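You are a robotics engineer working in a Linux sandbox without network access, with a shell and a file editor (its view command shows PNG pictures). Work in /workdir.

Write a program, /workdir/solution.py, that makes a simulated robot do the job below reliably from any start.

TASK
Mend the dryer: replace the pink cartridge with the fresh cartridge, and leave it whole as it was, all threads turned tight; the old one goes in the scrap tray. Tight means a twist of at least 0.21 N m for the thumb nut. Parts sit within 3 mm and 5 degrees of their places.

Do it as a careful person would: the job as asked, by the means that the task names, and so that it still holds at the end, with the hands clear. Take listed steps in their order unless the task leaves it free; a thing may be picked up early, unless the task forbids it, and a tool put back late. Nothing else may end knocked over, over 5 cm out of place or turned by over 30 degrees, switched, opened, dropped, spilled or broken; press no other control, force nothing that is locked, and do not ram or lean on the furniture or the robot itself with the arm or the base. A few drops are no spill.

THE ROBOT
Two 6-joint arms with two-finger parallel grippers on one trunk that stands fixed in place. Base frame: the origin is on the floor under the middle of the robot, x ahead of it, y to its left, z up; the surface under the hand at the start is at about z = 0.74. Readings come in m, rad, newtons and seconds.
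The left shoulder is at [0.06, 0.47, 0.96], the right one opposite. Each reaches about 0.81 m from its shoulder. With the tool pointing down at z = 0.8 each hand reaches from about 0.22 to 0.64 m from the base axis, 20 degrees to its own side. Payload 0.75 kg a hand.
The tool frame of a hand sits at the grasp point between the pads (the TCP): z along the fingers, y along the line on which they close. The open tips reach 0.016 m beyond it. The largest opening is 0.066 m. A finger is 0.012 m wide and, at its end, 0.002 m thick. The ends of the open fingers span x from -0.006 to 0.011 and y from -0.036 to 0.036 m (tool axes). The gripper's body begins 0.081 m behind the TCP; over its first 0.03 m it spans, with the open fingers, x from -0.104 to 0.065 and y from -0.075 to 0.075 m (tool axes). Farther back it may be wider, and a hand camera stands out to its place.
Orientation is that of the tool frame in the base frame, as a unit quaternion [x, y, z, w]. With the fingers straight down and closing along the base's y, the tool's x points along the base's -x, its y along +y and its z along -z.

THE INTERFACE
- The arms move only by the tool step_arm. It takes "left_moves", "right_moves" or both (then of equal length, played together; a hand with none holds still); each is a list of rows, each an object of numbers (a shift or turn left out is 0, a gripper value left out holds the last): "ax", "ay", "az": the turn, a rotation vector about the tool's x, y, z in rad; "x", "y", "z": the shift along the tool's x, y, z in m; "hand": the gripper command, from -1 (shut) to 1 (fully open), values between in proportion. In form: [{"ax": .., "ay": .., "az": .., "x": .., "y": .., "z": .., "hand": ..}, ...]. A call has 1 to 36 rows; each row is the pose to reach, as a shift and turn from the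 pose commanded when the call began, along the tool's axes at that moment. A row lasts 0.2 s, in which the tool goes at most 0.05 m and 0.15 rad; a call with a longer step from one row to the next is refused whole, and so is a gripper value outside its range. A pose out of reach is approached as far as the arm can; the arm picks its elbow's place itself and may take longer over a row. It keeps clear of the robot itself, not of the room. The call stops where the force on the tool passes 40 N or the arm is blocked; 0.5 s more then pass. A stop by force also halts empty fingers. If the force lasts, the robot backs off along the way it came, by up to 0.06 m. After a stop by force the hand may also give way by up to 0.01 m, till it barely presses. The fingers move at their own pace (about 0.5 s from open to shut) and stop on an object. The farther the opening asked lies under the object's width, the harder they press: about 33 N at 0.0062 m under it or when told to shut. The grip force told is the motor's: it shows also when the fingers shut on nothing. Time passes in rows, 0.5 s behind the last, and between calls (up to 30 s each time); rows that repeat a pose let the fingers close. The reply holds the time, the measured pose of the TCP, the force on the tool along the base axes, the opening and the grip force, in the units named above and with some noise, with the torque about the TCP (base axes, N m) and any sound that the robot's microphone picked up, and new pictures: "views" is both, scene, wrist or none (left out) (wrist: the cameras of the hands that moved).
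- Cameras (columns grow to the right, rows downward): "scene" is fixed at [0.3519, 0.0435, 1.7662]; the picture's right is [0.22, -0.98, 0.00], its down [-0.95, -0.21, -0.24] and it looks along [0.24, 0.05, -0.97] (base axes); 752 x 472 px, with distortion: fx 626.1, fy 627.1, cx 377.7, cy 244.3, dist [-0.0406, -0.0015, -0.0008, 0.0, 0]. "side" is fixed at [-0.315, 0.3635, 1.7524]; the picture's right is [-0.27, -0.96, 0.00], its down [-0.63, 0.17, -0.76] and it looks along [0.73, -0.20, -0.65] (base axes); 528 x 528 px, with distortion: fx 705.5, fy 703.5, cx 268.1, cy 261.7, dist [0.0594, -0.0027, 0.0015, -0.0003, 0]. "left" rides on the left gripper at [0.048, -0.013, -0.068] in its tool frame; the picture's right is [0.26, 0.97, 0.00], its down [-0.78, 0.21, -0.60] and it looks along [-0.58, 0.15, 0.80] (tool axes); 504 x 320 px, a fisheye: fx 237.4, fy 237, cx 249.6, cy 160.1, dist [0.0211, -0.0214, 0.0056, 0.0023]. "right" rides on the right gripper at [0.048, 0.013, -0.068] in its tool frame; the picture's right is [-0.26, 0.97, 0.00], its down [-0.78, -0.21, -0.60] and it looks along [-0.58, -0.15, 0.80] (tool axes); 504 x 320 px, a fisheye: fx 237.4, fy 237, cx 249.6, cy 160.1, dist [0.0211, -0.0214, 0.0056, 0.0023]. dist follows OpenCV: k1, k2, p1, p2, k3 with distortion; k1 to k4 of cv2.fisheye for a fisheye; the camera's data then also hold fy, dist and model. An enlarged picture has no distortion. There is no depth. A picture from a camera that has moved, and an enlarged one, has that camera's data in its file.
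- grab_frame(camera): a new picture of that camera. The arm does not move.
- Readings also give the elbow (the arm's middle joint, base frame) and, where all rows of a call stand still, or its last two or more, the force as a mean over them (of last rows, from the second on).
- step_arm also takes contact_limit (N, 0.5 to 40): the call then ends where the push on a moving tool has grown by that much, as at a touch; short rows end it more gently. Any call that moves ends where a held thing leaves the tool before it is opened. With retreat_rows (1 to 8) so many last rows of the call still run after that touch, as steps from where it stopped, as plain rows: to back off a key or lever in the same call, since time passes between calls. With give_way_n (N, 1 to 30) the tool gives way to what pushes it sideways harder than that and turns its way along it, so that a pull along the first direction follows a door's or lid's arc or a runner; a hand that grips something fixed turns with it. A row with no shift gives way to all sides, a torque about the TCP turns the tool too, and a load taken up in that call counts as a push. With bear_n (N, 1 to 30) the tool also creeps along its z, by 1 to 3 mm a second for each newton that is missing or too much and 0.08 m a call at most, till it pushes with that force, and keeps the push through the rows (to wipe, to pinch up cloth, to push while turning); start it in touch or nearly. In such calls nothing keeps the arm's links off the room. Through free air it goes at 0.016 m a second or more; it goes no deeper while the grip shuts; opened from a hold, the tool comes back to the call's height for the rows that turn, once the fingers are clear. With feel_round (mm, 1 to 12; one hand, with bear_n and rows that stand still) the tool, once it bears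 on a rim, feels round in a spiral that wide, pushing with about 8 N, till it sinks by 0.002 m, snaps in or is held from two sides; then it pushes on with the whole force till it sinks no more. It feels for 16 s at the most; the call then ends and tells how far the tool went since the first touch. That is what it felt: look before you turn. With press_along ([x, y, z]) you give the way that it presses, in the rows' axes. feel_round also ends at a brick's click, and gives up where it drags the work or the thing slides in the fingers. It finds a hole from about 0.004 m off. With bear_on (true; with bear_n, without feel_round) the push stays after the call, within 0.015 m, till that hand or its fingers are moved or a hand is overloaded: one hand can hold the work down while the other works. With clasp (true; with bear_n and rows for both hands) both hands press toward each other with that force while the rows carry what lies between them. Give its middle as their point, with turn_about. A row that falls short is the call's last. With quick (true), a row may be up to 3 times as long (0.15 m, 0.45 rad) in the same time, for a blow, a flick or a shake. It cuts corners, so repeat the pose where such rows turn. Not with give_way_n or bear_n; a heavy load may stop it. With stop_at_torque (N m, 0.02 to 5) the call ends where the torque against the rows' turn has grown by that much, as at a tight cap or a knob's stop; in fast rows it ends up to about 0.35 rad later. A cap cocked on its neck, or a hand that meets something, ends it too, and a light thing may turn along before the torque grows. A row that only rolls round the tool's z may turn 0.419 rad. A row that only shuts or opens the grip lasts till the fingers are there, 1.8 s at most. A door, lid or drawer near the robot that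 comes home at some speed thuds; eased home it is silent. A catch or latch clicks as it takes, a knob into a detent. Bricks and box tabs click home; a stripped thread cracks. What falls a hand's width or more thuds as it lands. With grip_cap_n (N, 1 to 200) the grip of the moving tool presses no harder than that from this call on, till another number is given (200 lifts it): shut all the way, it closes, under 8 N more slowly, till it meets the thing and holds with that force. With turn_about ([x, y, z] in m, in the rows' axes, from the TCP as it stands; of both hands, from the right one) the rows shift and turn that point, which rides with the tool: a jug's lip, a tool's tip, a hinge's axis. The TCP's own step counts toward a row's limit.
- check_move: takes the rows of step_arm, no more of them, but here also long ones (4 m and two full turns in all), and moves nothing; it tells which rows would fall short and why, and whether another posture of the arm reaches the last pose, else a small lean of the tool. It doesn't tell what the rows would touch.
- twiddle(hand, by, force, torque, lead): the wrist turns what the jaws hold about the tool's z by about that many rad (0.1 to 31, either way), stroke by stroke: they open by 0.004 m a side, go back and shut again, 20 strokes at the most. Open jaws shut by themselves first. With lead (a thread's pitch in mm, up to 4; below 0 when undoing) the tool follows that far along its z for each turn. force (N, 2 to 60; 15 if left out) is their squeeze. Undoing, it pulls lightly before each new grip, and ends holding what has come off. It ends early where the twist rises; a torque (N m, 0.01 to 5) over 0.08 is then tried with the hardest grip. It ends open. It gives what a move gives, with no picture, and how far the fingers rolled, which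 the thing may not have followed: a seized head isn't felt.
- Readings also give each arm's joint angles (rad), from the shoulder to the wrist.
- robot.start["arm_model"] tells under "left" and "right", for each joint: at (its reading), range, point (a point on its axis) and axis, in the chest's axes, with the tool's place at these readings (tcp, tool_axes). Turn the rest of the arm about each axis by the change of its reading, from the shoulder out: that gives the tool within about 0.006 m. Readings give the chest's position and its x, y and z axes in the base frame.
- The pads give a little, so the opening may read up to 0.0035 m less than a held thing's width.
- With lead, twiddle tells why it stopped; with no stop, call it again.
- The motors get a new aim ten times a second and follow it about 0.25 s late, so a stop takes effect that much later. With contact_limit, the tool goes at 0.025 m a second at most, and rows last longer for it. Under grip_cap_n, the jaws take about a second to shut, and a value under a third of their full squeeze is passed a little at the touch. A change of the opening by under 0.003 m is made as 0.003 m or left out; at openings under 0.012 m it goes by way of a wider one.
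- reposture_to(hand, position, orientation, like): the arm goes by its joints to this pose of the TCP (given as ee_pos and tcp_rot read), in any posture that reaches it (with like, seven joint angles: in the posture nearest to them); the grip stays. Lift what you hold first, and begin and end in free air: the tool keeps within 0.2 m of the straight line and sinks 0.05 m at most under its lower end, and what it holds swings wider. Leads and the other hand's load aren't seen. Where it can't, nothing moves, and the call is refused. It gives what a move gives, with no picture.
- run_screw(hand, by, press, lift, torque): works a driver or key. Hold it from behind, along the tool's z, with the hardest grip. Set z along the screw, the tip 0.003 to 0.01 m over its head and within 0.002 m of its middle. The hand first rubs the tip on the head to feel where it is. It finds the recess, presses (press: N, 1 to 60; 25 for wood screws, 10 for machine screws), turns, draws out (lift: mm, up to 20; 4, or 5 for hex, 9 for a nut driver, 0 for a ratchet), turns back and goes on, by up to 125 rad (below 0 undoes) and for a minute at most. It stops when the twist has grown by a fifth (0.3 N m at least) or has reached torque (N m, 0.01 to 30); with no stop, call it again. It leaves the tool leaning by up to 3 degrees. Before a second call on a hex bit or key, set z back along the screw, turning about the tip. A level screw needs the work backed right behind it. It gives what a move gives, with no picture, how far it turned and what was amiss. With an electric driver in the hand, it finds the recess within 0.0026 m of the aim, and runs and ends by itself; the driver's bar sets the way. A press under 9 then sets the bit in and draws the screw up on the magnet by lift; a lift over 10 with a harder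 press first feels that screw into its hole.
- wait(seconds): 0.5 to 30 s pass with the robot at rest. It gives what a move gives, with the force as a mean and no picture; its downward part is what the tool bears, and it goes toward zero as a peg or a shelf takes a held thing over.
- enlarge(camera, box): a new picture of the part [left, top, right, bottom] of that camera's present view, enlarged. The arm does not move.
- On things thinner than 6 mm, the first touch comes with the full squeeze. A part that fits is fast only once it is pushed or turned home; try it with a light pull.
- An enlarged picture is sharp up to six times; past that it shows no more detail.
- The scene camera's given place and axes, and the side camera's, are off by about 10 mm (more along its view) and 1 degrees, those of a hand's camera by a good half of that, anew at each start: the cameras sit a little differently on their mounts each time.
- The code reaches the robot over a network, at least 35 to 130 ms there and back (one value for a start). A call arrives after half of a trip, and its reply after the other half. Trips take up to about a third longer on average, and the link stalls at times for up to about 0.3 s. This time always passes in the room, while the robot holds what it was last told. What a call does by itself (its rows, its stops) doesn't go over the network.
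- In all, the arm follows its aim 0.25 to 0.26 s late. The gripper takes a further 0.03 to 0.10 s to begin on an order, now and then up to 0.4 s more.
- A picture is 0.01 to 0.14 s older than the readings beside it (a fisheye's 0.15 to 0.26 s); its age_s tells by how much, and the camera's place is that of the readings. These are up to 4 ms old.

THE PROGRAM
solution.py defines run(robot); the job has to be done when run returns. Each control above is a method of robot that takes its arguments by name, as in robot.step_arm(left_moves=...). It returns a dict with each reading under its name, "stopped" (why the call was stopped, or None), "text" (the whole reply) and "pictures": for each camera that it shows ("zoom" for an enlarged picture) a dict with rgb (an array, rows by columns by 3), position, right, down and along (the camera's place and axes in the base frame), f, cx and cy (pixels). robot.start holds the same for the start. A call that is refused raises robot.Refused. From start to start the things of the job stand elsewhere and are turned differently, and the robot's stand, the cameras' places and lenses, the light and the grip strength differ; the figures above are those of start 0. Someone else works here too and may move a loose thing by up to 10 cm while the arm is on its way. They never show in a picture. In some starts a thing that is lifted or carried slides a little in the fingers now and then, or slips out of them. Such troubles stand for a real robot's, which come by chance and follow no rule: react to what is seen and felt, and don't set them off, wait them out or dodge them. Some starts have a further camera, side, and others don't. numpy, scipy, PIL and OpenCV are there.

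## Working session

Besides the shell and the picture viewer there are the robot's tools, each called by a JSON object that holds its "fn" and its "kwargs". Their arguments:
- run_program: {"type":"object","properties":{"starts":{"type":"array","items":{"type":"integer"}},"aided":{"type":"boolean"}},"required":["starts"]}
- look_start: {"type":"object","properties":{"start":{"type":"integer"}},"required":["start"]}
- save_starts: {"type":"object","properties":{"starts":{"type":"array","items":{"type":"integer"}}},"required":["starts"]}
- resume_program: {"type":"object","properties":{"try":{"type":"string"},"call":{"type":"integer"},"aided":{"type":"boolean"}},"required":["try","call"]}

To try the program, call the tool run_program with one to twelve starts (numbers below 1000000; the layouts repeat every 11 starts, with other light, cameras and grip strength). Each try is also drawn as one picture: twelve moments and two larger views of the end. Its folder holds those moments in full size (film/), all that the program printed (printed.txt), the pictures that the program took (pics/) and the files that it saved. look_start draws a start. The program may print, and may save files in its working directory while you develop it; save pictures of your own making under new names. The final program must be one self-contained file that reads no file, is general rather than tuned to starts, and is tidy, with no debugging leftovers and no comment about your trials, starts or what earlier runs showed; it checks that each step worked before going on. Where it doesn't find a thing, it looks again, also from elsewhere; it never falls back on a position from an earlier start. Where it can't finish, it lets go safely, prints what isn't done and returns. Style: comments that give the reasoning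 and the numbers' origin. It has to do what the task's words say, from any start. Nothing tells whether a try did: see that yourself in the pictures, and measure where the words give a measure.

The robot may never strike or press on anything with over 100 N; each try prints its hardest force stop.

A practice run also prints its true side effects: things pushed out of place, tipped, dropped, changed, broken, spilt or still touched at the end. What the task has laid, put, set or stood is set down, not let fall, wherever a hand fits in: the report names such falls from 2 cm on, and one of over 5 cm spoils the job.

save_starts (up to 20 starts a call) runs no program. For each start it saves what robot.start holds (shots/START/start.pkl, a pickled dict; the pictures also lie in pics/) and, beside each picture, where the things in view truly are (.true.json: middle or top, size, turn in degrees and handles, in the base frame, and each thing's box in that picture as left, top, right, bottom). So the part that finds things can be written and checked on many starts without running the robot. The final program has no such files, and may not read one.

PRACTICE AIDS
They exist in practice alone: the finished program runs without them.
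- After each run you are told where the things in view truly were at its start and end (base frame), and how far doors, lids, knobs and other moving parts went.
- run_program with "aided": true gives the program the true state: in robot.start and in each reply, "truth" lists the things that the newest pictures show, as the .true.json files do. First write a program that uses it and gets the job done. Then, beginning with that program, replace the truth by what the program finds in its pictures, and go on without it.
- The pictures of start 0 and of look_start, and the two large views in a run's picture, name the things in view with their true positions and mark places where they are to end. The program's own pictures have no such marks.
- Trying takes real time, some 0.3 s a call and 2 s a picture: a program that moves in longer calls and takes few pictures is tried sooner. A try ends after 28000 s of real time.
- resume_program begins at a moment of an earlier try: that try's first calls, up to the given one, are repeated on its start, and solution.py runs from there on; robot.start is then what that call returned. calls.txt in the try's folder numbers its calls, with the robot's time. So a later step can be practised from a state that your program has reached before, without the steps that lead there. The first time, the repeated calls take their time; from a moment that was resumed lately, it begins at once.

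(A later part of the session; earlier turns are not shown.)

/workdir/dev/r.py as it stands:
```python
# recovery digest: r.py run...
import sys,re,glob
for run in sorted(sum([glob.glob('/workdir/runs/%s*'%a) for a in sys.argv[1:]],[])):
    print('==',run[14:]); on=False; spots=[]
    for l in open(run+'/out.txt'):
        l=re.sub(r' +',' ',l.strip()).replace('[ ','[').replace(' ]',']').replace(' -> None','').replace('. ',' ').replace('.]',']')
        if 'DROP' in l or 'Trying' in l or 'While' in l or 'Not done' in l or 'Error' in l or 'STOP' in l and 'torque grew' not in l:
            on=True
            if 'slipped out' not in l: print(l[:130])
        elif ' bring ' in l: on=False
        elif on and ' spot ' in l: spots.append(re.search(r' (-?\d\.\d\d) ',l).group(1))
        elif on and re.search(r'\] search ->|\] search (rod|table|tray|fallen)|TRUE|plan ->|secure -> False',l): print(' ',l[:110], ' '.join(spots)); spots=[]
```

```bash
cd /workdir; ls; ls dev; wc -l src/*; python3 dev/r.py 030 | cut -c1-220 | head -150
```

```text
__pycache__
dev
pics
runs
shots
solution.py
src
start0
base.py
bundle.py
cal.py
cart.pkl
drop.py
e1.py
e10.py
e11.pkl
e11.py
e12.pkl
e12.py
e13.py
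e2.py
e3.py
e4.py
e5.py
e6.py
e7.py
e8.py
e9.py
ed.py
fing.pkl
fit0.py
fl.py
foot.py
hand0.py
held.pkl
jack.pkl
jl.py
joint.py
joints.pkl
kin.py
lib.py
lid.pkl
m.py
mk.sh
mos.py
nut.pkl
o.py
o1.txt
o2.txt
p40.py
p41.py
p42.py
p43.py
p48.py
p51.py
r.py
rec.py
replay.py
roll.pkl
src_v1
src_v2
src_v3
st.py
t1.py
t10.py
t11.py
t12.py
t13.py
t14.py
t15.py
t16.py
t17.py
t18.py
t19.py
t2.py
t20.py
t21.py
t22.py
t23.py
t24.py
t3.py
t30.py
t31.py
t32.py
t33.py
t34.py
t35.py
t36.py
t37.py
t38.py
t39.py
t4.py
t41.py
t42.py
t43.py
t44.py
t45.py
t46.py
t47.py
t48.py
t49.py
t5.py
t50.py
t52.py
t6.py
t7.py
t8.py
t9.py
tools.py
z.py
   94 src/a_head.py
  145 src/b_shapes.py
  156 src/c_vision.py
  297 src/d_arm.py
  137 src/e_room.py
  325 src/f_plan.py
  601 src/g_job.py
 1755 total
== 030_start3
[90] DROP ('nut', 'table') foot [601 279 102] off rod 163
  [98] search -> True table [648 338 748] tilt 0 (11s) 0.53
  [99] TRUE [655 339 748] tilt 0 
[117] DROP ('lid', 'table') foot [495 307 165] off rod 55
  [129] search -> False fallen [559 335 760] tilt 136 (59s) 0.39 0.21 0.15 0.13 0.11 0.15
  [130] TRUE [566 337 759] tilt 138 
  [130] plan -> Leg(3.32 left lean -122 fallen[570.6 210.6 765.7]) (4s) 
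  [174] search -> False table [566 195 754] tilt 0 (52s) 0.40 0.20 0.20 0.15 0.22 0.13
  [175] TRUE [573 194 754] tilt 0 
  [175] plan -> Leg(1.25 left lean 0 table[580 220 740]) 
[230] DROP ('jacket', 'table') foot [361 437 188] off rod 135
  [237] search -> True table [369 430 785] tilt 0 0.42
  [238] TRUE [371 433 785] tilt 0 
[286] DROP ('fresh', 'rod') foot [426 306 183] off rod 35
  [293] search -> True fallen [369 281 760] tilt 90 (3s) 0.62
  [294] TRUE [371 282 759] tilt 90 
  [294] plan -> Leg(10.12 left lean 55 table[460 180 740]) (11s) 
[303] STOP stopped in row 3 (left hand): the arm was blocked (hand on something outside); the commanded pose is now the measured o
Trying again: the left arm was stopped: stopped in row 3 (left hand): the arm was blocked (hand on something outside); the command
  [307] search -> True fallen [368 281 760] tilt 90 (8s) 0.52
  [308] TRUE [371 282 759] tilt 90 
  [308] plan -> Leg(10.17 left lean 55 table[460 180 740]) (5s) 
[317] STOP stopped in row 3 (left hand): the force on the tool passed its limit at 40 N (the readings are from after the stop); th
Trying again: the left arm was stopped: stopped in row 3 (left hand): the force on the tool passed its limit at 40 N (the readings
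  [321] search -> True fallen [368 281 760] tilt 90 (8s) 0.42
  [322] TRUE [371 282 759] tilt 90 
  [322] plan -> Leg(10.17 left lean 55 table[460 180 740]) (8s) 
[330] STOP stopped in row 3 (left hand): the arm was blocked (hand on something outside); the commanded pose is now the measured o
Trying again: the left arm was stopped: stopped in row 3 (left hand): the arm was blocked (hand on something outside); the command
  [339] search -> False fallen [368 281 760] tilt 90 (35s) 0.32 0.00 0.00 0.00 0.00 0.00
  [340] TRUE [371 282 759] tilt 90 
  [340] plan -> Leg(10.18 left lean 55 table[460 180 740]) (8s) 
[349] STOP stopped in row 3 (left hand): the force on the tool passed its limit at 40 N (the readings are from after the stop); th
Trying again: the left arm was stopped: stopped in row 3 (left hand): the force on the tool passed its limit at 40 N (the readings
  [359] search -> False fallen [372 284 773] tilt 67 LEANING (29s) 0.31 0.00 0.00 0.00 0.00 0.00
  [360] TRUE [371 282 759] tilt 90 
  [360] plan -> Leg(7.70 left lean -42 table[460 180 740]) (6s) 
  [365] plan -> Leg(7.52 left lean 42 table[460 180 740]) (5s) 
[374] STOP stopped in row 5 (left hand): the force on the tool passed its limit at 48 N (the readings are from after the stop); th
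Trying again: the left arm was stopped: stopped in row 5 (left hand): the force on the tool passed its limit at 48 N (the readings
Not done: harness: too many searches
== 030_start4
[96] DROP ('nut', 'table') foot [381 418 142] off rod 161
  [103] search -> True table [389 410 748] tilt 0 (4s) 0.59
  [104] TRUE [386 416 748] tilt 0 
[153] DROP ('jacket', 'table') foot [484 298 68] off rod 3
  [161] search -> False rod [487 297 809] tilt 0 (23s) 0.21 0.34
  [162] TRUE [485 300 809] tilt 0 
  [162] plan -> Leg(2.08 left lean 0 table[360 240 740]) 
[214] DROP ('pink', 'tray') foot [488 296 86] off rod 1
  [225] search -> False rod [487 297 809] tilt 0 (31s) 0.12 0.22 0.17 0.07 0.20
  [226] TRUE [486 299 808] tilt 0 
  [226] plan -> Leg(2.20 left lean 10 tray[491.6 11 744]) 
[275] DROP ('fresh', 'rod') foot [479 186 25] off rod 111
  [283] search -> True table [480 189 778] tilt 0 (10s) 0.65
  [284] TRUE [478 189 777] tilt 0 
  [284] plan -> Leg(0.12 left lean 0 rod[486.6 296.8 771]) 
Trying again: the fresh cartridge is not where it was
  [293] search -> True table [522 145 778] tilt 0 0.65
  [294] TRUE [521 145 777] tilt 0 
  [294] plan -> Leg(0.01 left lean 0 rod[486.6 296.8 771]) 
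[381] DROP ('jacket', 'rod') foot [413 370 168] off rod 104
  [392] search -> False fallen [215 296 804] tilt 90 LEANING (9s) 0.36 0.07 0.10 0.31 0.24
  [393] TRUE [205 315 767] tilt 90 
Trying again: no hand can take the jacket where it has to go
  [399] search -> False fallen [215 296 804] tilt 90 LEANING (10s) 0.36 0.12 0.10 0.30 0.22
  [400] TRUE [205 315 767] tilt 90 
Trying again: no hand can take the jacket where it has to go
  [407] search -> False fallen [215 296 804] tilt 90 LEANING (11s) 0.36 0.06 0.09 0.37 0.24 0.20
  [408] TRUE [205 315 767] tilt 90 
Trying again: no hand can take the jacket where it has to go
  [414] search -> False fallen [215 296 804] tilt 90 LEANING (9s) 0.36 0.08 0.10 0.31 0.22
  [415] TRUE [205 315 767] tilt 90 
Trying again: no hand can take the jacket where it has to go
  [421] search -> False fallen [215 296 804] tilt 90 LEANING (10s) 0.36 0.09 0.10 0.31 0.23
  [422] TRUE [205 315 767] tilt 90 
Trying again: no hand can take the jacket where it has to go
Not done: harness: too many searches
== 030_start6
[87] DROP ('nut', 'table') foot [374 346 160] off rod 123
  [94] search -> True table [376 352 748] tilt 0 (4s) 0.57
  [95] TRUE [374 356 748] tilt 0 
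[147] DROP ('jacket', 'table') foot [486 297 182] off rod 0
  [158] search -> False rod [486 297 809] tilt 0 (32s) 0.25 0.07 0.26 0.16 0.21
  [159] TRUE [485 299 809] tilt 0 
  [159] plan -> Leg(2.44 left lean 0 table[360 80 740]) 
[211] DROP ('pink', 'tray') foot [486 297 62] off rod 0
  [224] search -> False rod [486 297 809] tilt 0 (35s) 0.22 0.09 0.09 0.11 0.13 0.16
  [225] TRUE [486 300 808] tilt 0 
  [225] plan -> Leg(3.70 left lean 0 table[480 140 740]) (8s) 
  [264] plan -> Leg(1.97 left lean 25 tray[503.9 -24.8 744]) 
[382] DROP ('jacket', 'rod') foot [360 81 61] off rod 250
  [395] search -> False table [360 82 785] tilt 0 (12s) 0.40 0.34 0.00 0.26 0.09 0.21
  [396] TRUE [360 84 785] tilt 0 
  [396] plan -> Leg(0.01 left lean 0 rod[486.1 297.1 764]) 
Trying again: the lid is not where it was
  [469] search -> True table [346 274 754] tilt 0 (10s) 0.56
  [470] TRUE [345 277 754] tilt 0 
  [470] plan -> Leg(0.08 left lean 0 rod[486.1 297.1 848]) 
[482] STOP stopped in row 5 (left hand): the held thing left the tool; the commanded pose is now the measured one
  [488] search -> True table [342 275 754] tilt 0 (8s) 0.57
  [489] TRUE [341 278 754] tilt 0 
  [489] plan -> Leg(0.08 left lean 0 rod[486.1 297.1 848]) 
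[508] DROP ('lid', 'rod') foot [394 417 165] off rod 152
  [515] search -> True fallen [371 328 754] tilt 180 LEANING (7s) 0.50
  [516] TRUE [369 332 754] tilt 180 
  [516] plan -> Leg(4.42 left lean -122 fallen[360 206.7 765.7]) 
Trying again: the lid is not where it was
  [530] search -> False fallen [371 328 754] tilt 180 LEANING (32s) 0.40 0.00 0.07 0.23 0.00 0.14
  [531] TRUE [369 332 754] tilt 180 
  [531] plan -> Leg(4.42 left lean -122 fallen[360 206.7 765.7]) (4s) 
  [571] search -> True table [361 205 754] tilt 0 (9s) 0.56
  [572] TRUE [360 207 754] tilt 0 
  [572] plan -> Leg(0.01 left lean 0 rod[486.1 297.1 848]) 
Trying again: the nut is not where it was
  [638] search -> True fallen [379 278 748] tilt 180 0.60
  [639] TRUE [378 281 748] tilt 180 
  [639] plan -> Leg(2.18 left lean -130 fallen[360 232 757.3]) (6s) 
  [686] search -> True fallen [357 239 756] tilt 90 (3s) 0.46
  [687] TRUE [356 242 756] tilt 90 
  [687] plan -> Leg(4.07 left lean 48 table[360 240 740]) (4s) 
[704] DROP ('nut', 'rod') foot [323 235 98] off rod 175
  [712] search -> True table [230 93 748] tilt 0 0.53
  [713] TRUE [228 96 748] tilt 180 
Trying again: no hand can take the nut where it has to go
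  [715] search -> True table [230 93 748] tilt 0 (3s) 0.44
  [716] TRUE [228 96 748] tilt 180 
Trying again: no hand can take the nut where it has to go
  [723] search -> True fallen [230 93 754] tilt 40 LEANING (27s) 0.41 0.03 0.08 0.13 0.00 0.00
  [724] TRUE [228 96 748] tilt 180 
Trying again: no hand can take the nut where it has to go
Not done: harness: too many searches
== 030_start8
[140] DROP ('lid', 'table') foot [428 409 203] off rod 171
  [147] search -> True table [441 403 754] tilt 0 (10s) 0.48
  [148] TRUE [440 399 754] tilt 0 
[164] DROP ('jacket', 'table') foot [520 266 156] off rod 1
  [174] search -> False rod [521 266 809] tilt 0 (39s) 0.20 0.24 0.10 0.16
  [175] TRUE [521 264 809] tilt 0 
  [175] plan -> Leg(2.49 left lean 0 table[360 500 740]) (4s) 
[276] DROP ('fresh', 'rod') foot [597 140 56] off rod 147
  [289] search -> True fallen [601 150 782] tilt 22 LEANING (27s) 0.60 0.00 0.10 0.00 0.00 0.00
  [290] TRUE [596 140 777] tilt 0 
  [290] plan -> Leg(2.27 left lean 10 rod[520.6 265.7 771]) 
  [295] plan -> Leg(3.40 left lean 15 table[520 140 740]) (4s) 
  [327] plan -> Leg(0.23 left lean 5 rod[520.6 265.7 771]) 
[403] DROP ('jacket', 'rod') foot [406 480 170] off rod 243
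  [415] search -> False fallen [431 559 768] tilt 90 (11s) 0.39 0.17 0.19 0.11 0.08 0.05
  [416] TRUE [428 553 768] tilt 90 
```

```bash
cd /workdir; cat src/a_head.py src/b_shapes.py src/d_arm.py
```

```text
"""Change the cartridge of the gas dryer.

Nut, lid and jacket come off the dryer's rod and are stood on free table; the pink
cartridge goes to the tray, the fresh one onto the rod, and the rest back on.

The arm's readings are millimetres and degrees off, far more than the play of the
parts on the rod.  So each grip and each fit is aimed with the hand's own camera:
the outline of a known shape is laid over the picture, and that tells where the
thing lies as seen from the fingers.  Lengths are in m and angles in rad, except
that shapes are written in mm.
"""
import itertools
from collections import namedtuple

import cv2
import numpy as np
from numpy.linalg import inv, norm
from scipy.spatial import ConvexHull
from scipy.spatial.transform import Rotation

UP = np.array([0.0, 0.0, 1.0])
TABLE_Z = 0.74  # from the robot's description


class Trouble(Exception):
    """A step did not work out; the text says which."""


# ---------------------------------------------------------------- poses

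def frame(rotation=None, position=(0, 0, 0)):
    pose = np.eye(4)
    if rotation is not None:
        pose[:3, :3] = rotation
    pose[:3, 3] = position
    return pose


def turn(vector):
    return cv2.Rodrigues(np.asarray(vector, float))[0]


def turn_vector(rotation):
    return Rotation.from_matrix(rotation).as_rotvec()


def twist(step):
    """The pose for six numbers: a shift and a rotation vector."""
    return frame(turn(step[3:]), step[:3])


def untwist(pose):
    return np.r_[pose[:3, 3], turn_vector(pose[:3, :3])]


def apply(pose, points):
    return points @ pose[:3, :3].T + pose[:3, 3]


def moved(pose, shift):
    return frame(pose[:3, :3], pose[:3, 3] + shift)


def standing(position, yaw=0.0):
    return frame(turn(UP * yaw), position)


def carry_over(pose):
    """The matrix that takes a small twist from the frame at pose to the outer frame."""
    rotation = pose[:3, :3]
    lever = np.cross(pose[:3, 3], rotation.T).T
    return np.block([[rotation, lever], [np.zeros((3, 3)), rotation]])


def spread(*deviations):
    return np.diag(np.square(deviations))


def angle_between(a, b):
    return np.arctan2(norm(np.cross(a, b)), np.dot(a, b))


def swing(a, b):
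    """The least rotation that takes the direction a to b."""
    axis = np.cross(a, b)
    return turn(axis / max(norm(axis), 1e-9) * angle_between(a, b))


def carried(pose, before, after):
    """A pose moved along with a round part, whose turn about its own axis does not matter."""
    rotation = swing(before[:3, 2], after[:3, 2])
    return frame(rotation @ pose[:3, :3], after[:3, 3] + rotation @ (pose[:3, 3] - before[:3, 3]))


# ---------------------------------------------------------------- shapes

# An ink tells how the inside of a piece differs from what lies around it, as weights
# of red, green and blue.  ANY takes each change of colour, as bare metal and glass need.
ANY, DARK, YELLOW = (0, 0, 0), (-0.33, -0.33, -0.33), (0.5, 0, -0.5)


class Piece:
    """A convex solid or a flat face, given in mm.  With no ink, it is not looked for."""

    def __init__(self, points, ink=None, clear=False):
        self.points = np.asarray(points, float) / 1000
        self.ink = ink
        flat = np.linalg.matrix_rank(self.points - self.points[0], 1e-6) < 3
        self.faces = None if flat else np.unique(ConvexHull(self.points).equations.round(7), axis=0)
        self.opaque = not flat and not clear
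        self.cut = np.zeros(len(self.points), bool)  # corners where the real thing goes on

    def hides(self, points, eye, slack):
        """Which points lie behind this piece, shrunk by slack, as seen from the eye."""
        outside = self.faces[:, :3] @ eye + self.faces[:, 3] + slack
        closing = (points - eye) @ self.faces[:, :3].T
        with np.errstate(divide="ignore", invalid="ignore"):
            at = -outside / closing
        enters = np.where(closing < 0, at, 0).max(1).clip(0)
        leaves = np.where(closing > 0, at, 1).min(1).clip(max=1)
        return enters < leaves

    def distance(self, points):
        return (points @ self.faces[:, :3].T + self.faces[:, 3]).max(-1)

    def raised(self, height, inked=True):
        return Piece((self.points + UP * height) * 1000, self.ink if inked else None, not self.opaque)


def lathe(profile, ink=None, sides=24, clear=False):
    """A round piece about z, from (radius, height) pairs; a single pair makes a disc."""
    angles = np.arange(sides) * 2 * np.pi / sides
    return Piece([(r * np.cos(a), r * np.sin(a), z) for r, z in profile for a in angles], ink, clear)


def block(xs, ys, zs, ink=None, rounding=0.0):
    corners = np.array(list(itertools.product(xs, ys, zs)), float)
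    ways = np.array([w for w in itertools.product((-1, 0, 1), repeat=3) if any(w)], float)
    ways /= norm(ways, axis=1)[:, None]
    points = [corner + rounding * (way - out) for corner, out in zip(corners, np.sign(corners - corners.mean(0)))
              for way in ways if (way * out >= 0).all()]
    return Piece(np.unique(points, axis=0), ink)


def fingers(gap, whole=False):
    """The fingers in the tool frame: their last 26 mm, which are plain wedges and were
    measured in the hand camera's picture, or a hull that holds them up to the body."""
    root = ([(x, y, -75) for x in (-26, 26) for y in (6, 40)] if whole
            else [(x, y, -10) for x in (-10.8, 13.3) for y in (2.7, 13.3)])
    wedge = np.array([(x, y, 16) for x in (-1.7, 8.3) for y in (0, 1.6)] + root) + (0, gap * 500, 0)
    pair = [Piece(wedge * (1, side, 1), DARK) for side in (1, -1)]
    for finger in pair:
        finger.cut[4:] = True
    return pair


# All shapes stand on z = 0.  Their sizes were measured in enlarged pictures.
NUT = [lathe([(8.8, 0), (8.8, 3)]), lathe([(16, 3), (16, 16)], DARK, sides=12),
       lathe([(16, 16)], ANY, sides=12), lathe([(4.25, 16)], ANY)]
NUT_UNDERSIDE = [lathe([(8.8, 0), (8.8, 3)], ANY), lathe([(4.7, 0)], ANY), lathe([(16, 3)], ANY, sides=12)]
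LID = [lathe([(23, 0), (24.5, 2), (24.5, 6)]), lathe([(29, 6), (29, 12), (28, 14.5)], ANY),
       lathe([(28, 14.5)], ANY), lathe([(14, 14.5), (14, 28)], ANY), lathe([(14, 28)], ANY),
       lathe([(4.5, 28)], ANY)]
LID_UNDERSIDE = [lathe([(23, 0), (24.5, 2), (24.5, 6)], ANY), lathe([(23, 0)], ANY), lathe([(4.5, 0)], ANY),
                 lathe([(29, 6)], ANY)]
JACKET = [lathe([(27.8, 0), (27.8, 90)], ANY, clear=True), lathe([(27.8, 90)], ANY), lathe([(24.9, 90)], ANY)]
JACKET_UNDERSIDE = [lathe([(27.8, 0)], ANY), lathe([(24.9, 0)], ANY)]
CARTRIDGE = [lathe([(20.4, 0), (20.4, 7)], ANY), lathe([(20, 7), (20, 68)], ANY),
             lathe([(20.4, 68), (20.4, 75)], ANY), lathe([(20.4, 75)], ANY), lathe([(5.75, 75)], ANY)]
CARTRIDGE_UNDERSIDE = [lathe([(20.4, 0)], ANY), lathe([(5.75, 0)], ANY)]
BASE = [block((-44.8, 44.8), (-44.8, 44.8), (0, 24), DARK, rounding=2.7),
        block((44, 66.1), (-11.2, 11.2), (3.2,), ANY), block((-66.1, -44), (-11.2, 11.2), (3.2,), ANY),
        lathe([(24.3, 24), (24.3, 28.4), (22.5, 31)]), lathe([(22.5, 31)], ANY),
        lathe([(4, 31), (4, 144.2), (3, 146)], ANY), lathe([(3, 146)], ANY)]
DRYER_HULL = [block((-45, 45), (-45, 45), (0, 24)), block((-66, 66), (-11, 11), (0, 7)),  # base and tabs
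              block((-29, 29), (45, 76), (0, 19)),                                        # nozzles
              lathe([(24.3, 24), (24.3, 31)]), lathe([(4, 31), (4, 146)])]
NOZZLE_TIPS = np.array([(-0.022, 0.065, 0), (0.022, 0.065, 0)])
TRAY = [block((-65, 65), (-60, 60), (0, 35), YELLOW, rounding=3)]
TRAY_HULL = [wall for side in (1, -1) for wall in (block((61 * side, 65 * side), (-60, 60), (0, 35)),
                                                   block((-65, 65), (56 * side, 60 * side), (0, 35)))]
ROD_TOP, TRAY_FLOOR = 0.146, 0.004

# How far a part may be from where it is believed to be: shifts and turns about its middle, base axes.
SEEN_CLOSE = spread(0.002, 0.002, 0.001, 0.005, 0.005, 0.03)
SEEN_FROM_AFAR = spread(0.008, 0.008, 0.001, 0.005, 0.005, 0.08)
ON_THE_ROD = spread(0.0012, 0.0012, 0.004, 0.015, 0.015, 0.03)
LEANING = spread(0.008, 0.008, 0.006, 0.15, 0.15, 0.15)


class Part:
    """A loose, round part.  seat is the height of its foot on the dryer; pinches tell at what height
    of it the fingers take it and how wide it is there, upright and fallen.  rests are the tilts in which
    it can lie on a table, stages those in which it may be let go on its way back to upright."""

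    def __init__(self, name, shape, underside, seat, pinches, rests=(0, 90), stages=()):
        self.name, self.upper, self.underside, self.seat, self.pinches = name, shape, underside, seat, pinches
        self.rests, self.stages, self.either_end = np.radians(rests), np.radians(stages), max(rests) < 180
        self.hull = [Piece(piece.points * 1000) for piece in shape if piece.faces is not None]
        self.skin = np.vstack([piece.points for piece in self.hull])
        self.radius, self.height = norm(self.skin[:, :2], axis=1).max(), self.skin[:, 2].max()
        self.pose, self.doubt = None, SEEN_FROM_AFAR  # in the base frame, as last seen
        self.on_rod = self.lost = False
        self.unproven = []  # poses that a search has given and no grip has borne out

    def shape(self, pose=None):
        return self.upper + self.underside * int((self.pose if pose is None else pose)[2, 2] < 0.5)

    @property
    def fallen(self):
        return bool(self.pose[2, 2] < 0.5)

    @property
    def grip(self):
        return self.pinches[-self.fallen][0]

    @property
    def width(self):
        return self.pinches[-self.fallen][1]

    def middle(self, pose=None):
        return apply(self.pose if pose is None else pose, UP * self.height / 2)

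    def misses(self, pose):
        """How often a search has given this pose in vain; the same spot with another axis counts half."""
        return sum(1 if (abs if self.either_end else float)(pose[:3, 2] @ wrong[:3, 2]) > 0.9 else 0.5
                   for wrong in self.unproven if norm(self.middle(pose) - self.middle(wrong)) < 0.025)

    def own_doubt(self, pose, doubt):
        """A doubt in the part's own frame, with the turn about its axis left open."""
        into = carry_over(inv(pose) @ frame(None, self.middle(pose)))
        return into @ doubt @ into.T + spread(0, 0, 0, 0, 0, 0.5)

    def resting(self, spot, tilt=0.0, heading=0.0):
        """The pose with its middle over the spot and its lowest point at the spot's height."""
        pose = frame(turn(UP * heading) @ turn([0, tilt, 0]))
        return moved(pose, spot - np.r_[self.middle(pose)[:2], apply(pose, self.skin)[:, 2].min()])


# ---------------------------------------------------------------- the arms

class Chain:
    """The six moving joints: waist, shoulder, elbow, forearm, wrist, roll."""

    def __init__(self, start, side):
        model = start["arm_model"][side]
        chest = frame(np.transpose(start["chest axes"]), start["chest position"])
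        self.used = norm(model["axis"], axis=1) > 0.5
        self.rest = np.array(model["at"])[self.used]
        self.axes = np.array(model["axis"])[self.used] @ chest[:3, :3].T
        self.axes /= norm(self.axes, axis=1)[:, None]
        self.pivots = apply(chest, np.array(model["point"])[self.used])
        self.shoulder = self.pivots[1]
        axes = Rotation.from_matrix(chest[:3, :3] @ np.transpose(model["tool_axes"])).as_matrix()
        self.tool = frame(axes, apply(chest, np.array(model["tcp"])))
        self.low, self.high = np.transpose(model["range"])[:, self.used]
        self.low[2] = 0.42  # the elbow is straight at 0.2, where the arm can't be steered

    def unfold(self, joints):
        """The tool's pose, and its shift and turn for a turn of each joint."""
        pose, axes, pivots = np.eye(4), [], []
        for axis, pivot, angle in zip(self.axes, self.pivots, joints - self.rest):
            axes.append(pose[:3, :3] @ axis)
            pivots.append(apply(pose, pivot))
            rotation = turn(axis * angle)
            pose = pose @ frame(rotation, pivot - rotation @ pivot)
        pose = pose @ self.tool
        return pose, np.vstack([np.cross(axes, pose[:3, 3] - pivots).T, np.transpose(axes)])

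    def pose(self, joints):
        return self.unfold(joints)[0]

    def solve(self, goal, joints):
        """The joints near the given ones that come closest to the goal.  A radian counts
        as only 0.1 m, so that at the end of its reach the tool leans before it falls short."""
        weights = np.array([1, 1, 1, 0.1, 0.1, 0.1])
        for _ in range(25):
            pose, slopes = self.unfold(joints)
            miss = weights * np.r_[goal[:3, 3] - pose[:3, 3], turn_vector(goal[:3, :3] @ pose[:3, :3].T)]
            slopes = slopes * weights[:, None]
            for _ in range(2):
                step = np.linalg.solve(slopes.T @ slopes + 1e-6 * np.eye(6), slopes.T @ miss)
                at_stop = ((joints <= self.low) & (step < 0)) | ((joints >= self.high) & (step > 0))
                slopes = slopes * ~at_stop
            joints = np.clip(joints + step / max(1, abs(step).max() / 0.5), self.low, self.high)
            if abs(step).max() < 1e-4:
                break
        return joints


Sighting = namedtuple("Sighting", "score pose error doubt")


class Hand:
    """One arm with its gripper and camera.  All poses here are the best guess of true ones."""

    ROW = ("x", "y", "z", "ax", "ay", "az")
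    UNKNOWN = spread(0.006, 0.006, 0.008, 0.05, 0.05, 0.05)  # the readings' error, as the description gives it

    def __init__(self, robot, side):
        self.robot, self.side = robot, side
        self.chain = Chain(robot.start, side)
        self.take_readings(robot.start)
        self.command = self.joints.copy()
        picture = robot.start["pictures"][side]
        self.lens = picture["f"], picture["cx"], picture["cy"]
        self.eye, self.eye_known = inv(self.read) @ View(picture).pose, False
        self.error = np.zeros(6)  # shift and turn about the TCP, base axes, from the read pose to the true one
        self.fixes = []           # (joints, error, its covariance) as the camera has found them
        self.part = self.hold = None  # what is in the fingers, and its pose in the tool frame

    def take_readings(self, reply):
        def reading(name):
            return np.array(reply[f"{self.side}_{name}"], float)
        # The joints' angles are rounded to 1 mrad; the position, told to 0.1 mm, refines them.
        joints = reading("joint angles")[self.chain.used]
        pose, slopes = self.chain.unfold(joints)
        self.joints = joints + np.linalg.pinv(slopes[:3]) @ (reading("ee_pos") - pose[:3, 3])
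        self.read = self.chain.pose(self.joints)
        self.gap, self.torque = float(reading("finger_gap")), reading("ft_torque")
        self.borne = reading("ft_force")[2]  # friction alone makes this up to 5 N

    def slack(self):
        """A joint sticks until its command is this far ahead of it (measured by moving each one
        to and fro).  The shoulder's friction grows with the arm's weight on it, so with the reach."""
        reach = norm((self.read[:3, 3] - self.chain.shoulder)[:2])
        return np.array([4.0, 24 * reach, 7.0, 2.0, 3.0, 4.5]) / 1000

    # ---- where the hand truly is

    def corrected(self, read, error=None):
        error = self.error if error is None else error
        return frame(turn(error[3:]) @ read[:3, :3], read[:3, 3] + error[:3])

    @property
    def pose(self):
        return self.corrected(self.read)

    @property
    def camera(self):
        return self.pose @ self.eye

    def pose_at(self, joints):
        return self.corrected(self.chain.pose(joints))

    def joints_for(self, goal, near):
        return self.chain.solve(self.corrected(goal, -self.error), near)

    def nearest_fix(self, joints):
        """The error found in the most similar posture, and how far it can be trusted in this one.
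        The error changes by about 4 mm and 0.03 rad per radian of the joints, hardly with the roll."""
        if not self.fixes:
            return np.zeros(6), self.UNKNOWN
        apart = [norm((joints - fix[0]) * (1, 1, 1, 1, 1, 0.15)) for fix in self.fixes]
        index = np.argmin(apart - 0.01 * np.arange(len(apart)))  # the newer, the better
        shift, tilt = 0.0005 + 0.006 * min(apart[index], 1.2), 0.003 + 0.04 * min(apart[index], 1.2)
        return self.fixes[index][1], self.fixes[index][2] + spread(shift, shift, shift, tilt, tilt, tilt)

    # ---- seeing

    def look(self, half_width=0.5, below=0.0):
        """A picture from the top edge of the fisheye, which looks along the fingers, down to
        a little below its middle; both measures are in radians from that middle."""
        self.take_readings(self.robot.wait(seconds=0.5))  # the picture is up to 0.26 s old
        self.check_hold(None)
        f, cx, cy = self.lens
        box = [cx - half_width * f, 0, cx + half_width * f, cy + below * f]
        return View(self.robot.enlarge(camera=self.side, box=[int(v) for v in box])["pictures"]["zoom"])

    def find_eye(self):
        """The camera sits some 5 mm off its told place; the fingers in its picture give the true one."""
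        for gap in (0.066, 0.045, 0.03):
            self.open(gap)
            fit = match(self.look(0.6, 0.3), fingers(self.gap), inv(self.eye),
                        spread(0.006, 0.006, 0.006, 0.004, 0.004, 0.004), tries=12, reach=45)
            if fit.score > 0.5:
                self.eye, self.eye_known = inv(fit.pose), True
                return
        raise Trouble(f"the {self.side} camera does not make out its fingers")

    def in_the_way(self, others=()):
        """What may hide something from the camera: the fingers, their load, and other (pose, shape)s."""
        blockers = [(inv(self.eye), fingers(self.gap, whole=True))]
        if self.part:
            blockers.append((inv(self.eye) @ self.hold, self.part.hull))
        return blockers + [(inv(self.camera) @ pose, shape) for pose, shape in others]

    def sight(self, view, shape, pose, doubt, others=(), anchor=None, **search):
        """Looks for a shape near a pose that is known up to the covariance doubt.  What the picture
        shows amiss is shared out between the thing and the hand by how unsure each one is.
        With an anchor, only the place of that point of the shape is trusted, not its tilt."""
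        expected = inv(self.camera) @ pose
        effect = -carry_over(inv(pose) @ frame(None, self.pose[:3, 3]))
        own = self.nearest_fix(self.joints)[1]
        fit = match(view, shape, expected, doubt + effect @ own @ effect.T, self.in_the_way(others), **search)
        if fit.score < CLEAR:  # once more, as if the hand were as unsure as at the start
            unsure = own + self.UNKNOWN
            wider = match(view, shape, expected, doubt + effect @ unsure @ effect.T, self.in_the_way(others),
                          tries=32, reach=45)
            if wider.score > fit.score + 0.05:
                fit, own = wider, unsure
        both = doubt + effect @ own @ effect.T
        if anchor is not None:
            there = fit.pose @ frame(None, anchor)
            fit = Fit(carried(fit.pose, there, frame(expected[:3, :3], there[:3, 3])), both, fit.score)
        pose = pose @ twist(doubt @ inv(both) @ untwist(inv(expected) @ fit.pose))
        tool = pose @ inv(fit.pose) @ inv(self.eye)
        gain = own @ effect.T @ inv(both)
        error = np.r_[tool[:3, 3] - self.read[:3, 3], turn_vector(tool[:3, :3] @ self.read[:3, :3].T)]
        return Sighting(fit.score, pose, error, own - gain @ (both - fit.spread) @ gain.T)

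    def believe(self, sighting):
        self.error = sighting.error
        self.fixes.append((self.joints, sighting.error, sighting.doubt))

    # ---- moving

    def send(self, rows, **options):
        try:
            reply = self.robot.step_arm(**{f"{self.side}_moves": rows}, **options)
        except self.robot.Refused as refusal:
            raise Trouble(f"a move of the {self.side} arm was refused: {refusal}") from None
        self.take_readings(reply)
        if reply["stopped"]:
            self.command = self.joints.copy()  # after a stop the robot aims at where it is
        return reply["stopped"]

    def follow(self, path):
        """Goes through joint positions, each joint's command ahead by its slack.  What the arm
        has stayed behind beyond that is sag, and is written off."""
        path = [joints for a, b in zip([self.joints] + path, path)
                for joints in np.linspace(a, b, int(self.rows_apart(self.chain.pose(a), self.chain.pose(b)) / 1.15) + 2)[1:]]
        for first in range(0, len(path), 20):
            slack = self.slack()
            self.command = self.joints + np.clip(self.command - self.joints, -slack, slack)
            origin, at, rows = inv(self.chain.pose(self.command)), self.joints, []
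            for joints in path[first:first + 20]:
                moves = abs(joints - at) > 0.001  # the encoders count in steps of 1.5 mrad
                self.command = np.where(moves, joints + np.sign(joints - at) * slack, self.command)
                at = np.where(moves, joints, at)
                rows.append(dict(zip(self.ROW, untwist(origin @ self.chain.pose(self.command)).tolist())))
            self.check_hold(self.send(rows + rows[-1:]))

    def check_hold(self, stopped):
        if self.part and (self.gap < self.part.width - 0.008 or "left the tool" in (stopped or "")):
            part, self.part = self.part, None
            part.pose = self.pose @ self.hold
            raise Trouble(f"the {part.name} slipped out")
        if stopped:
            raise Trouble(f"the {self.side} arm was stopped: {stopped}")

    def straight(self, joints, goal, stride):
        """The joint positions along a straight line, stride m or 0.1 rad apart at most."""
        start = self.pose_at(joints)
        shift, rotation = goal[:3, 3] - start[:3, 3], turn_vector(goal[:3, :3] @ start[:3, :3].T)
        count = int(max(norm(shift) / stride, norm(rotation) / 0.1)) + 1
        path = [joints]
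        for share in np.arange(1, count + 1) / count:
            between = frame(turn(rotation * share) @ start[:3, :3], start[:3, 3] + shift * share)
            path.append(self.joints_for(between, path[-1]))
        return path[1:]

    @staticmethod
    def rows_apart(a, b):
        """In rows of 0.03 m and 0.11 rad, which leaves room for the slack within the robot's limits."""
        step = untwist(inv(a) @ b)
        return max(norm(step[:3]) / 0.03, norm(step[3:]) / 0.11)

    def thinned(self, path):
        """Leaves out what positions it can."""
        poses, kept = [self.chain.pose(joints) for joints in path], []
        last = self.read
        for joints, pose, following in zip(path, poses, poses[1:]):
            if self.rows_apart(last, following) > 1:
                kept.append(joints)
                last = pose
        return kept + path[-1:]

    def line(self, goal, stride=0.01):
        self.follow(self.straight(self.joints, goal, stride))

    def creep(self, shift, point, pressing=False):
        """Shifts a point of the tool frame by a few mm.  A turn of the aim comes out some 3 mrad wrong,
        which is 1 mm at the finger tips.  So the aim is only shifted, as far as it takes to drag
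        the joints through their slack and along."""
        slack = self.slack()
        ahead = np.clip(self.command - self.joints, -slack, slack)
        if not pressing:  # in free air, a longer lead is more likely misjudged than real
            self.command += 0.3 * (self.joints + ahead - self.command)
        aim, slopes = self.chain.unfold(self.command)
        per_shift = np.linalg.pinv(slopes)[:, :3]
        effect = slopes[:3] + np.cross(slopes[3:].T, aim[:3, :3] @ point).T
        step = np.zeros(3)
        for _ in range(200):
            pull = ahead + per_shift @ step
            step += 0.2 * (shift - effect @ (pull - np.clip(pull, -slack, slack)))
        self.command = self.chain.solve(moved(aim, step), self.command)
        self.check_hold(self.send([dict(zip(self.ROW, (step @ aim[:3, :3]).tolist()))] * 2))

    def miss(self, goal, point):
        return apply(goal, point) - apply(self.pose, point)

    def settle(self, goal, point=np.array([0, 0, 0.013]), within=0.0007):
        """Nudges the hand until a point of the tool frame, else the middle of the pads, is at its goal."""
        for attempt in range(7):
            if self.borne > 10:  # something bears the hand, and it would only drag on that
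                goal = moved(goal, UP * (0.002 - self.miss(goal, point)[2]).clip(0))
            miss, askew = self.miss(goal, point), norm(turn_vector(goal[:3, :3] @ self.pose[:3, :3].T))
            if norm(miss) > 0.006 or askew > (0.04 if attempt else 0.02):
                self.line(goal)
            elif norm(miss[:2]) > within or abs(miss[2]) > 0.0015:
                self.creep(miss, point)
            else:
                return

    def relax(self):
        """Takes the push out of the arm by aiming at where it is."""
        row = untwist(inv(self.chain.pose(self.command)) @ self.read)
        self.command = self.joints.copy()
        self.check_hold(self.send([dict(zip(self.ROW, row.tolist()))] * 2))

    def roll(self, angle, stride=0.4, **options):
        """Turns the tool about its z and nothing else; tells why it stopped, if it did."""
        count = int(abs(angle) / stride) + 1
        self.command[5] -= angle  # the last joint's axis is the tool's -z
        return self.send([{"az": angle * (i + 1) / count} for i in range(count)], **options)

    def open(self, gap):
        self.part = self.hold = None
        if abs(gap - self.gap) > 0.002:
            self.send([{"hand": float(np.clip(gap / 0.033 - 1, -1, 1))}])

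    def shut(self):
        self.send([{"hand": -1.0}])
```

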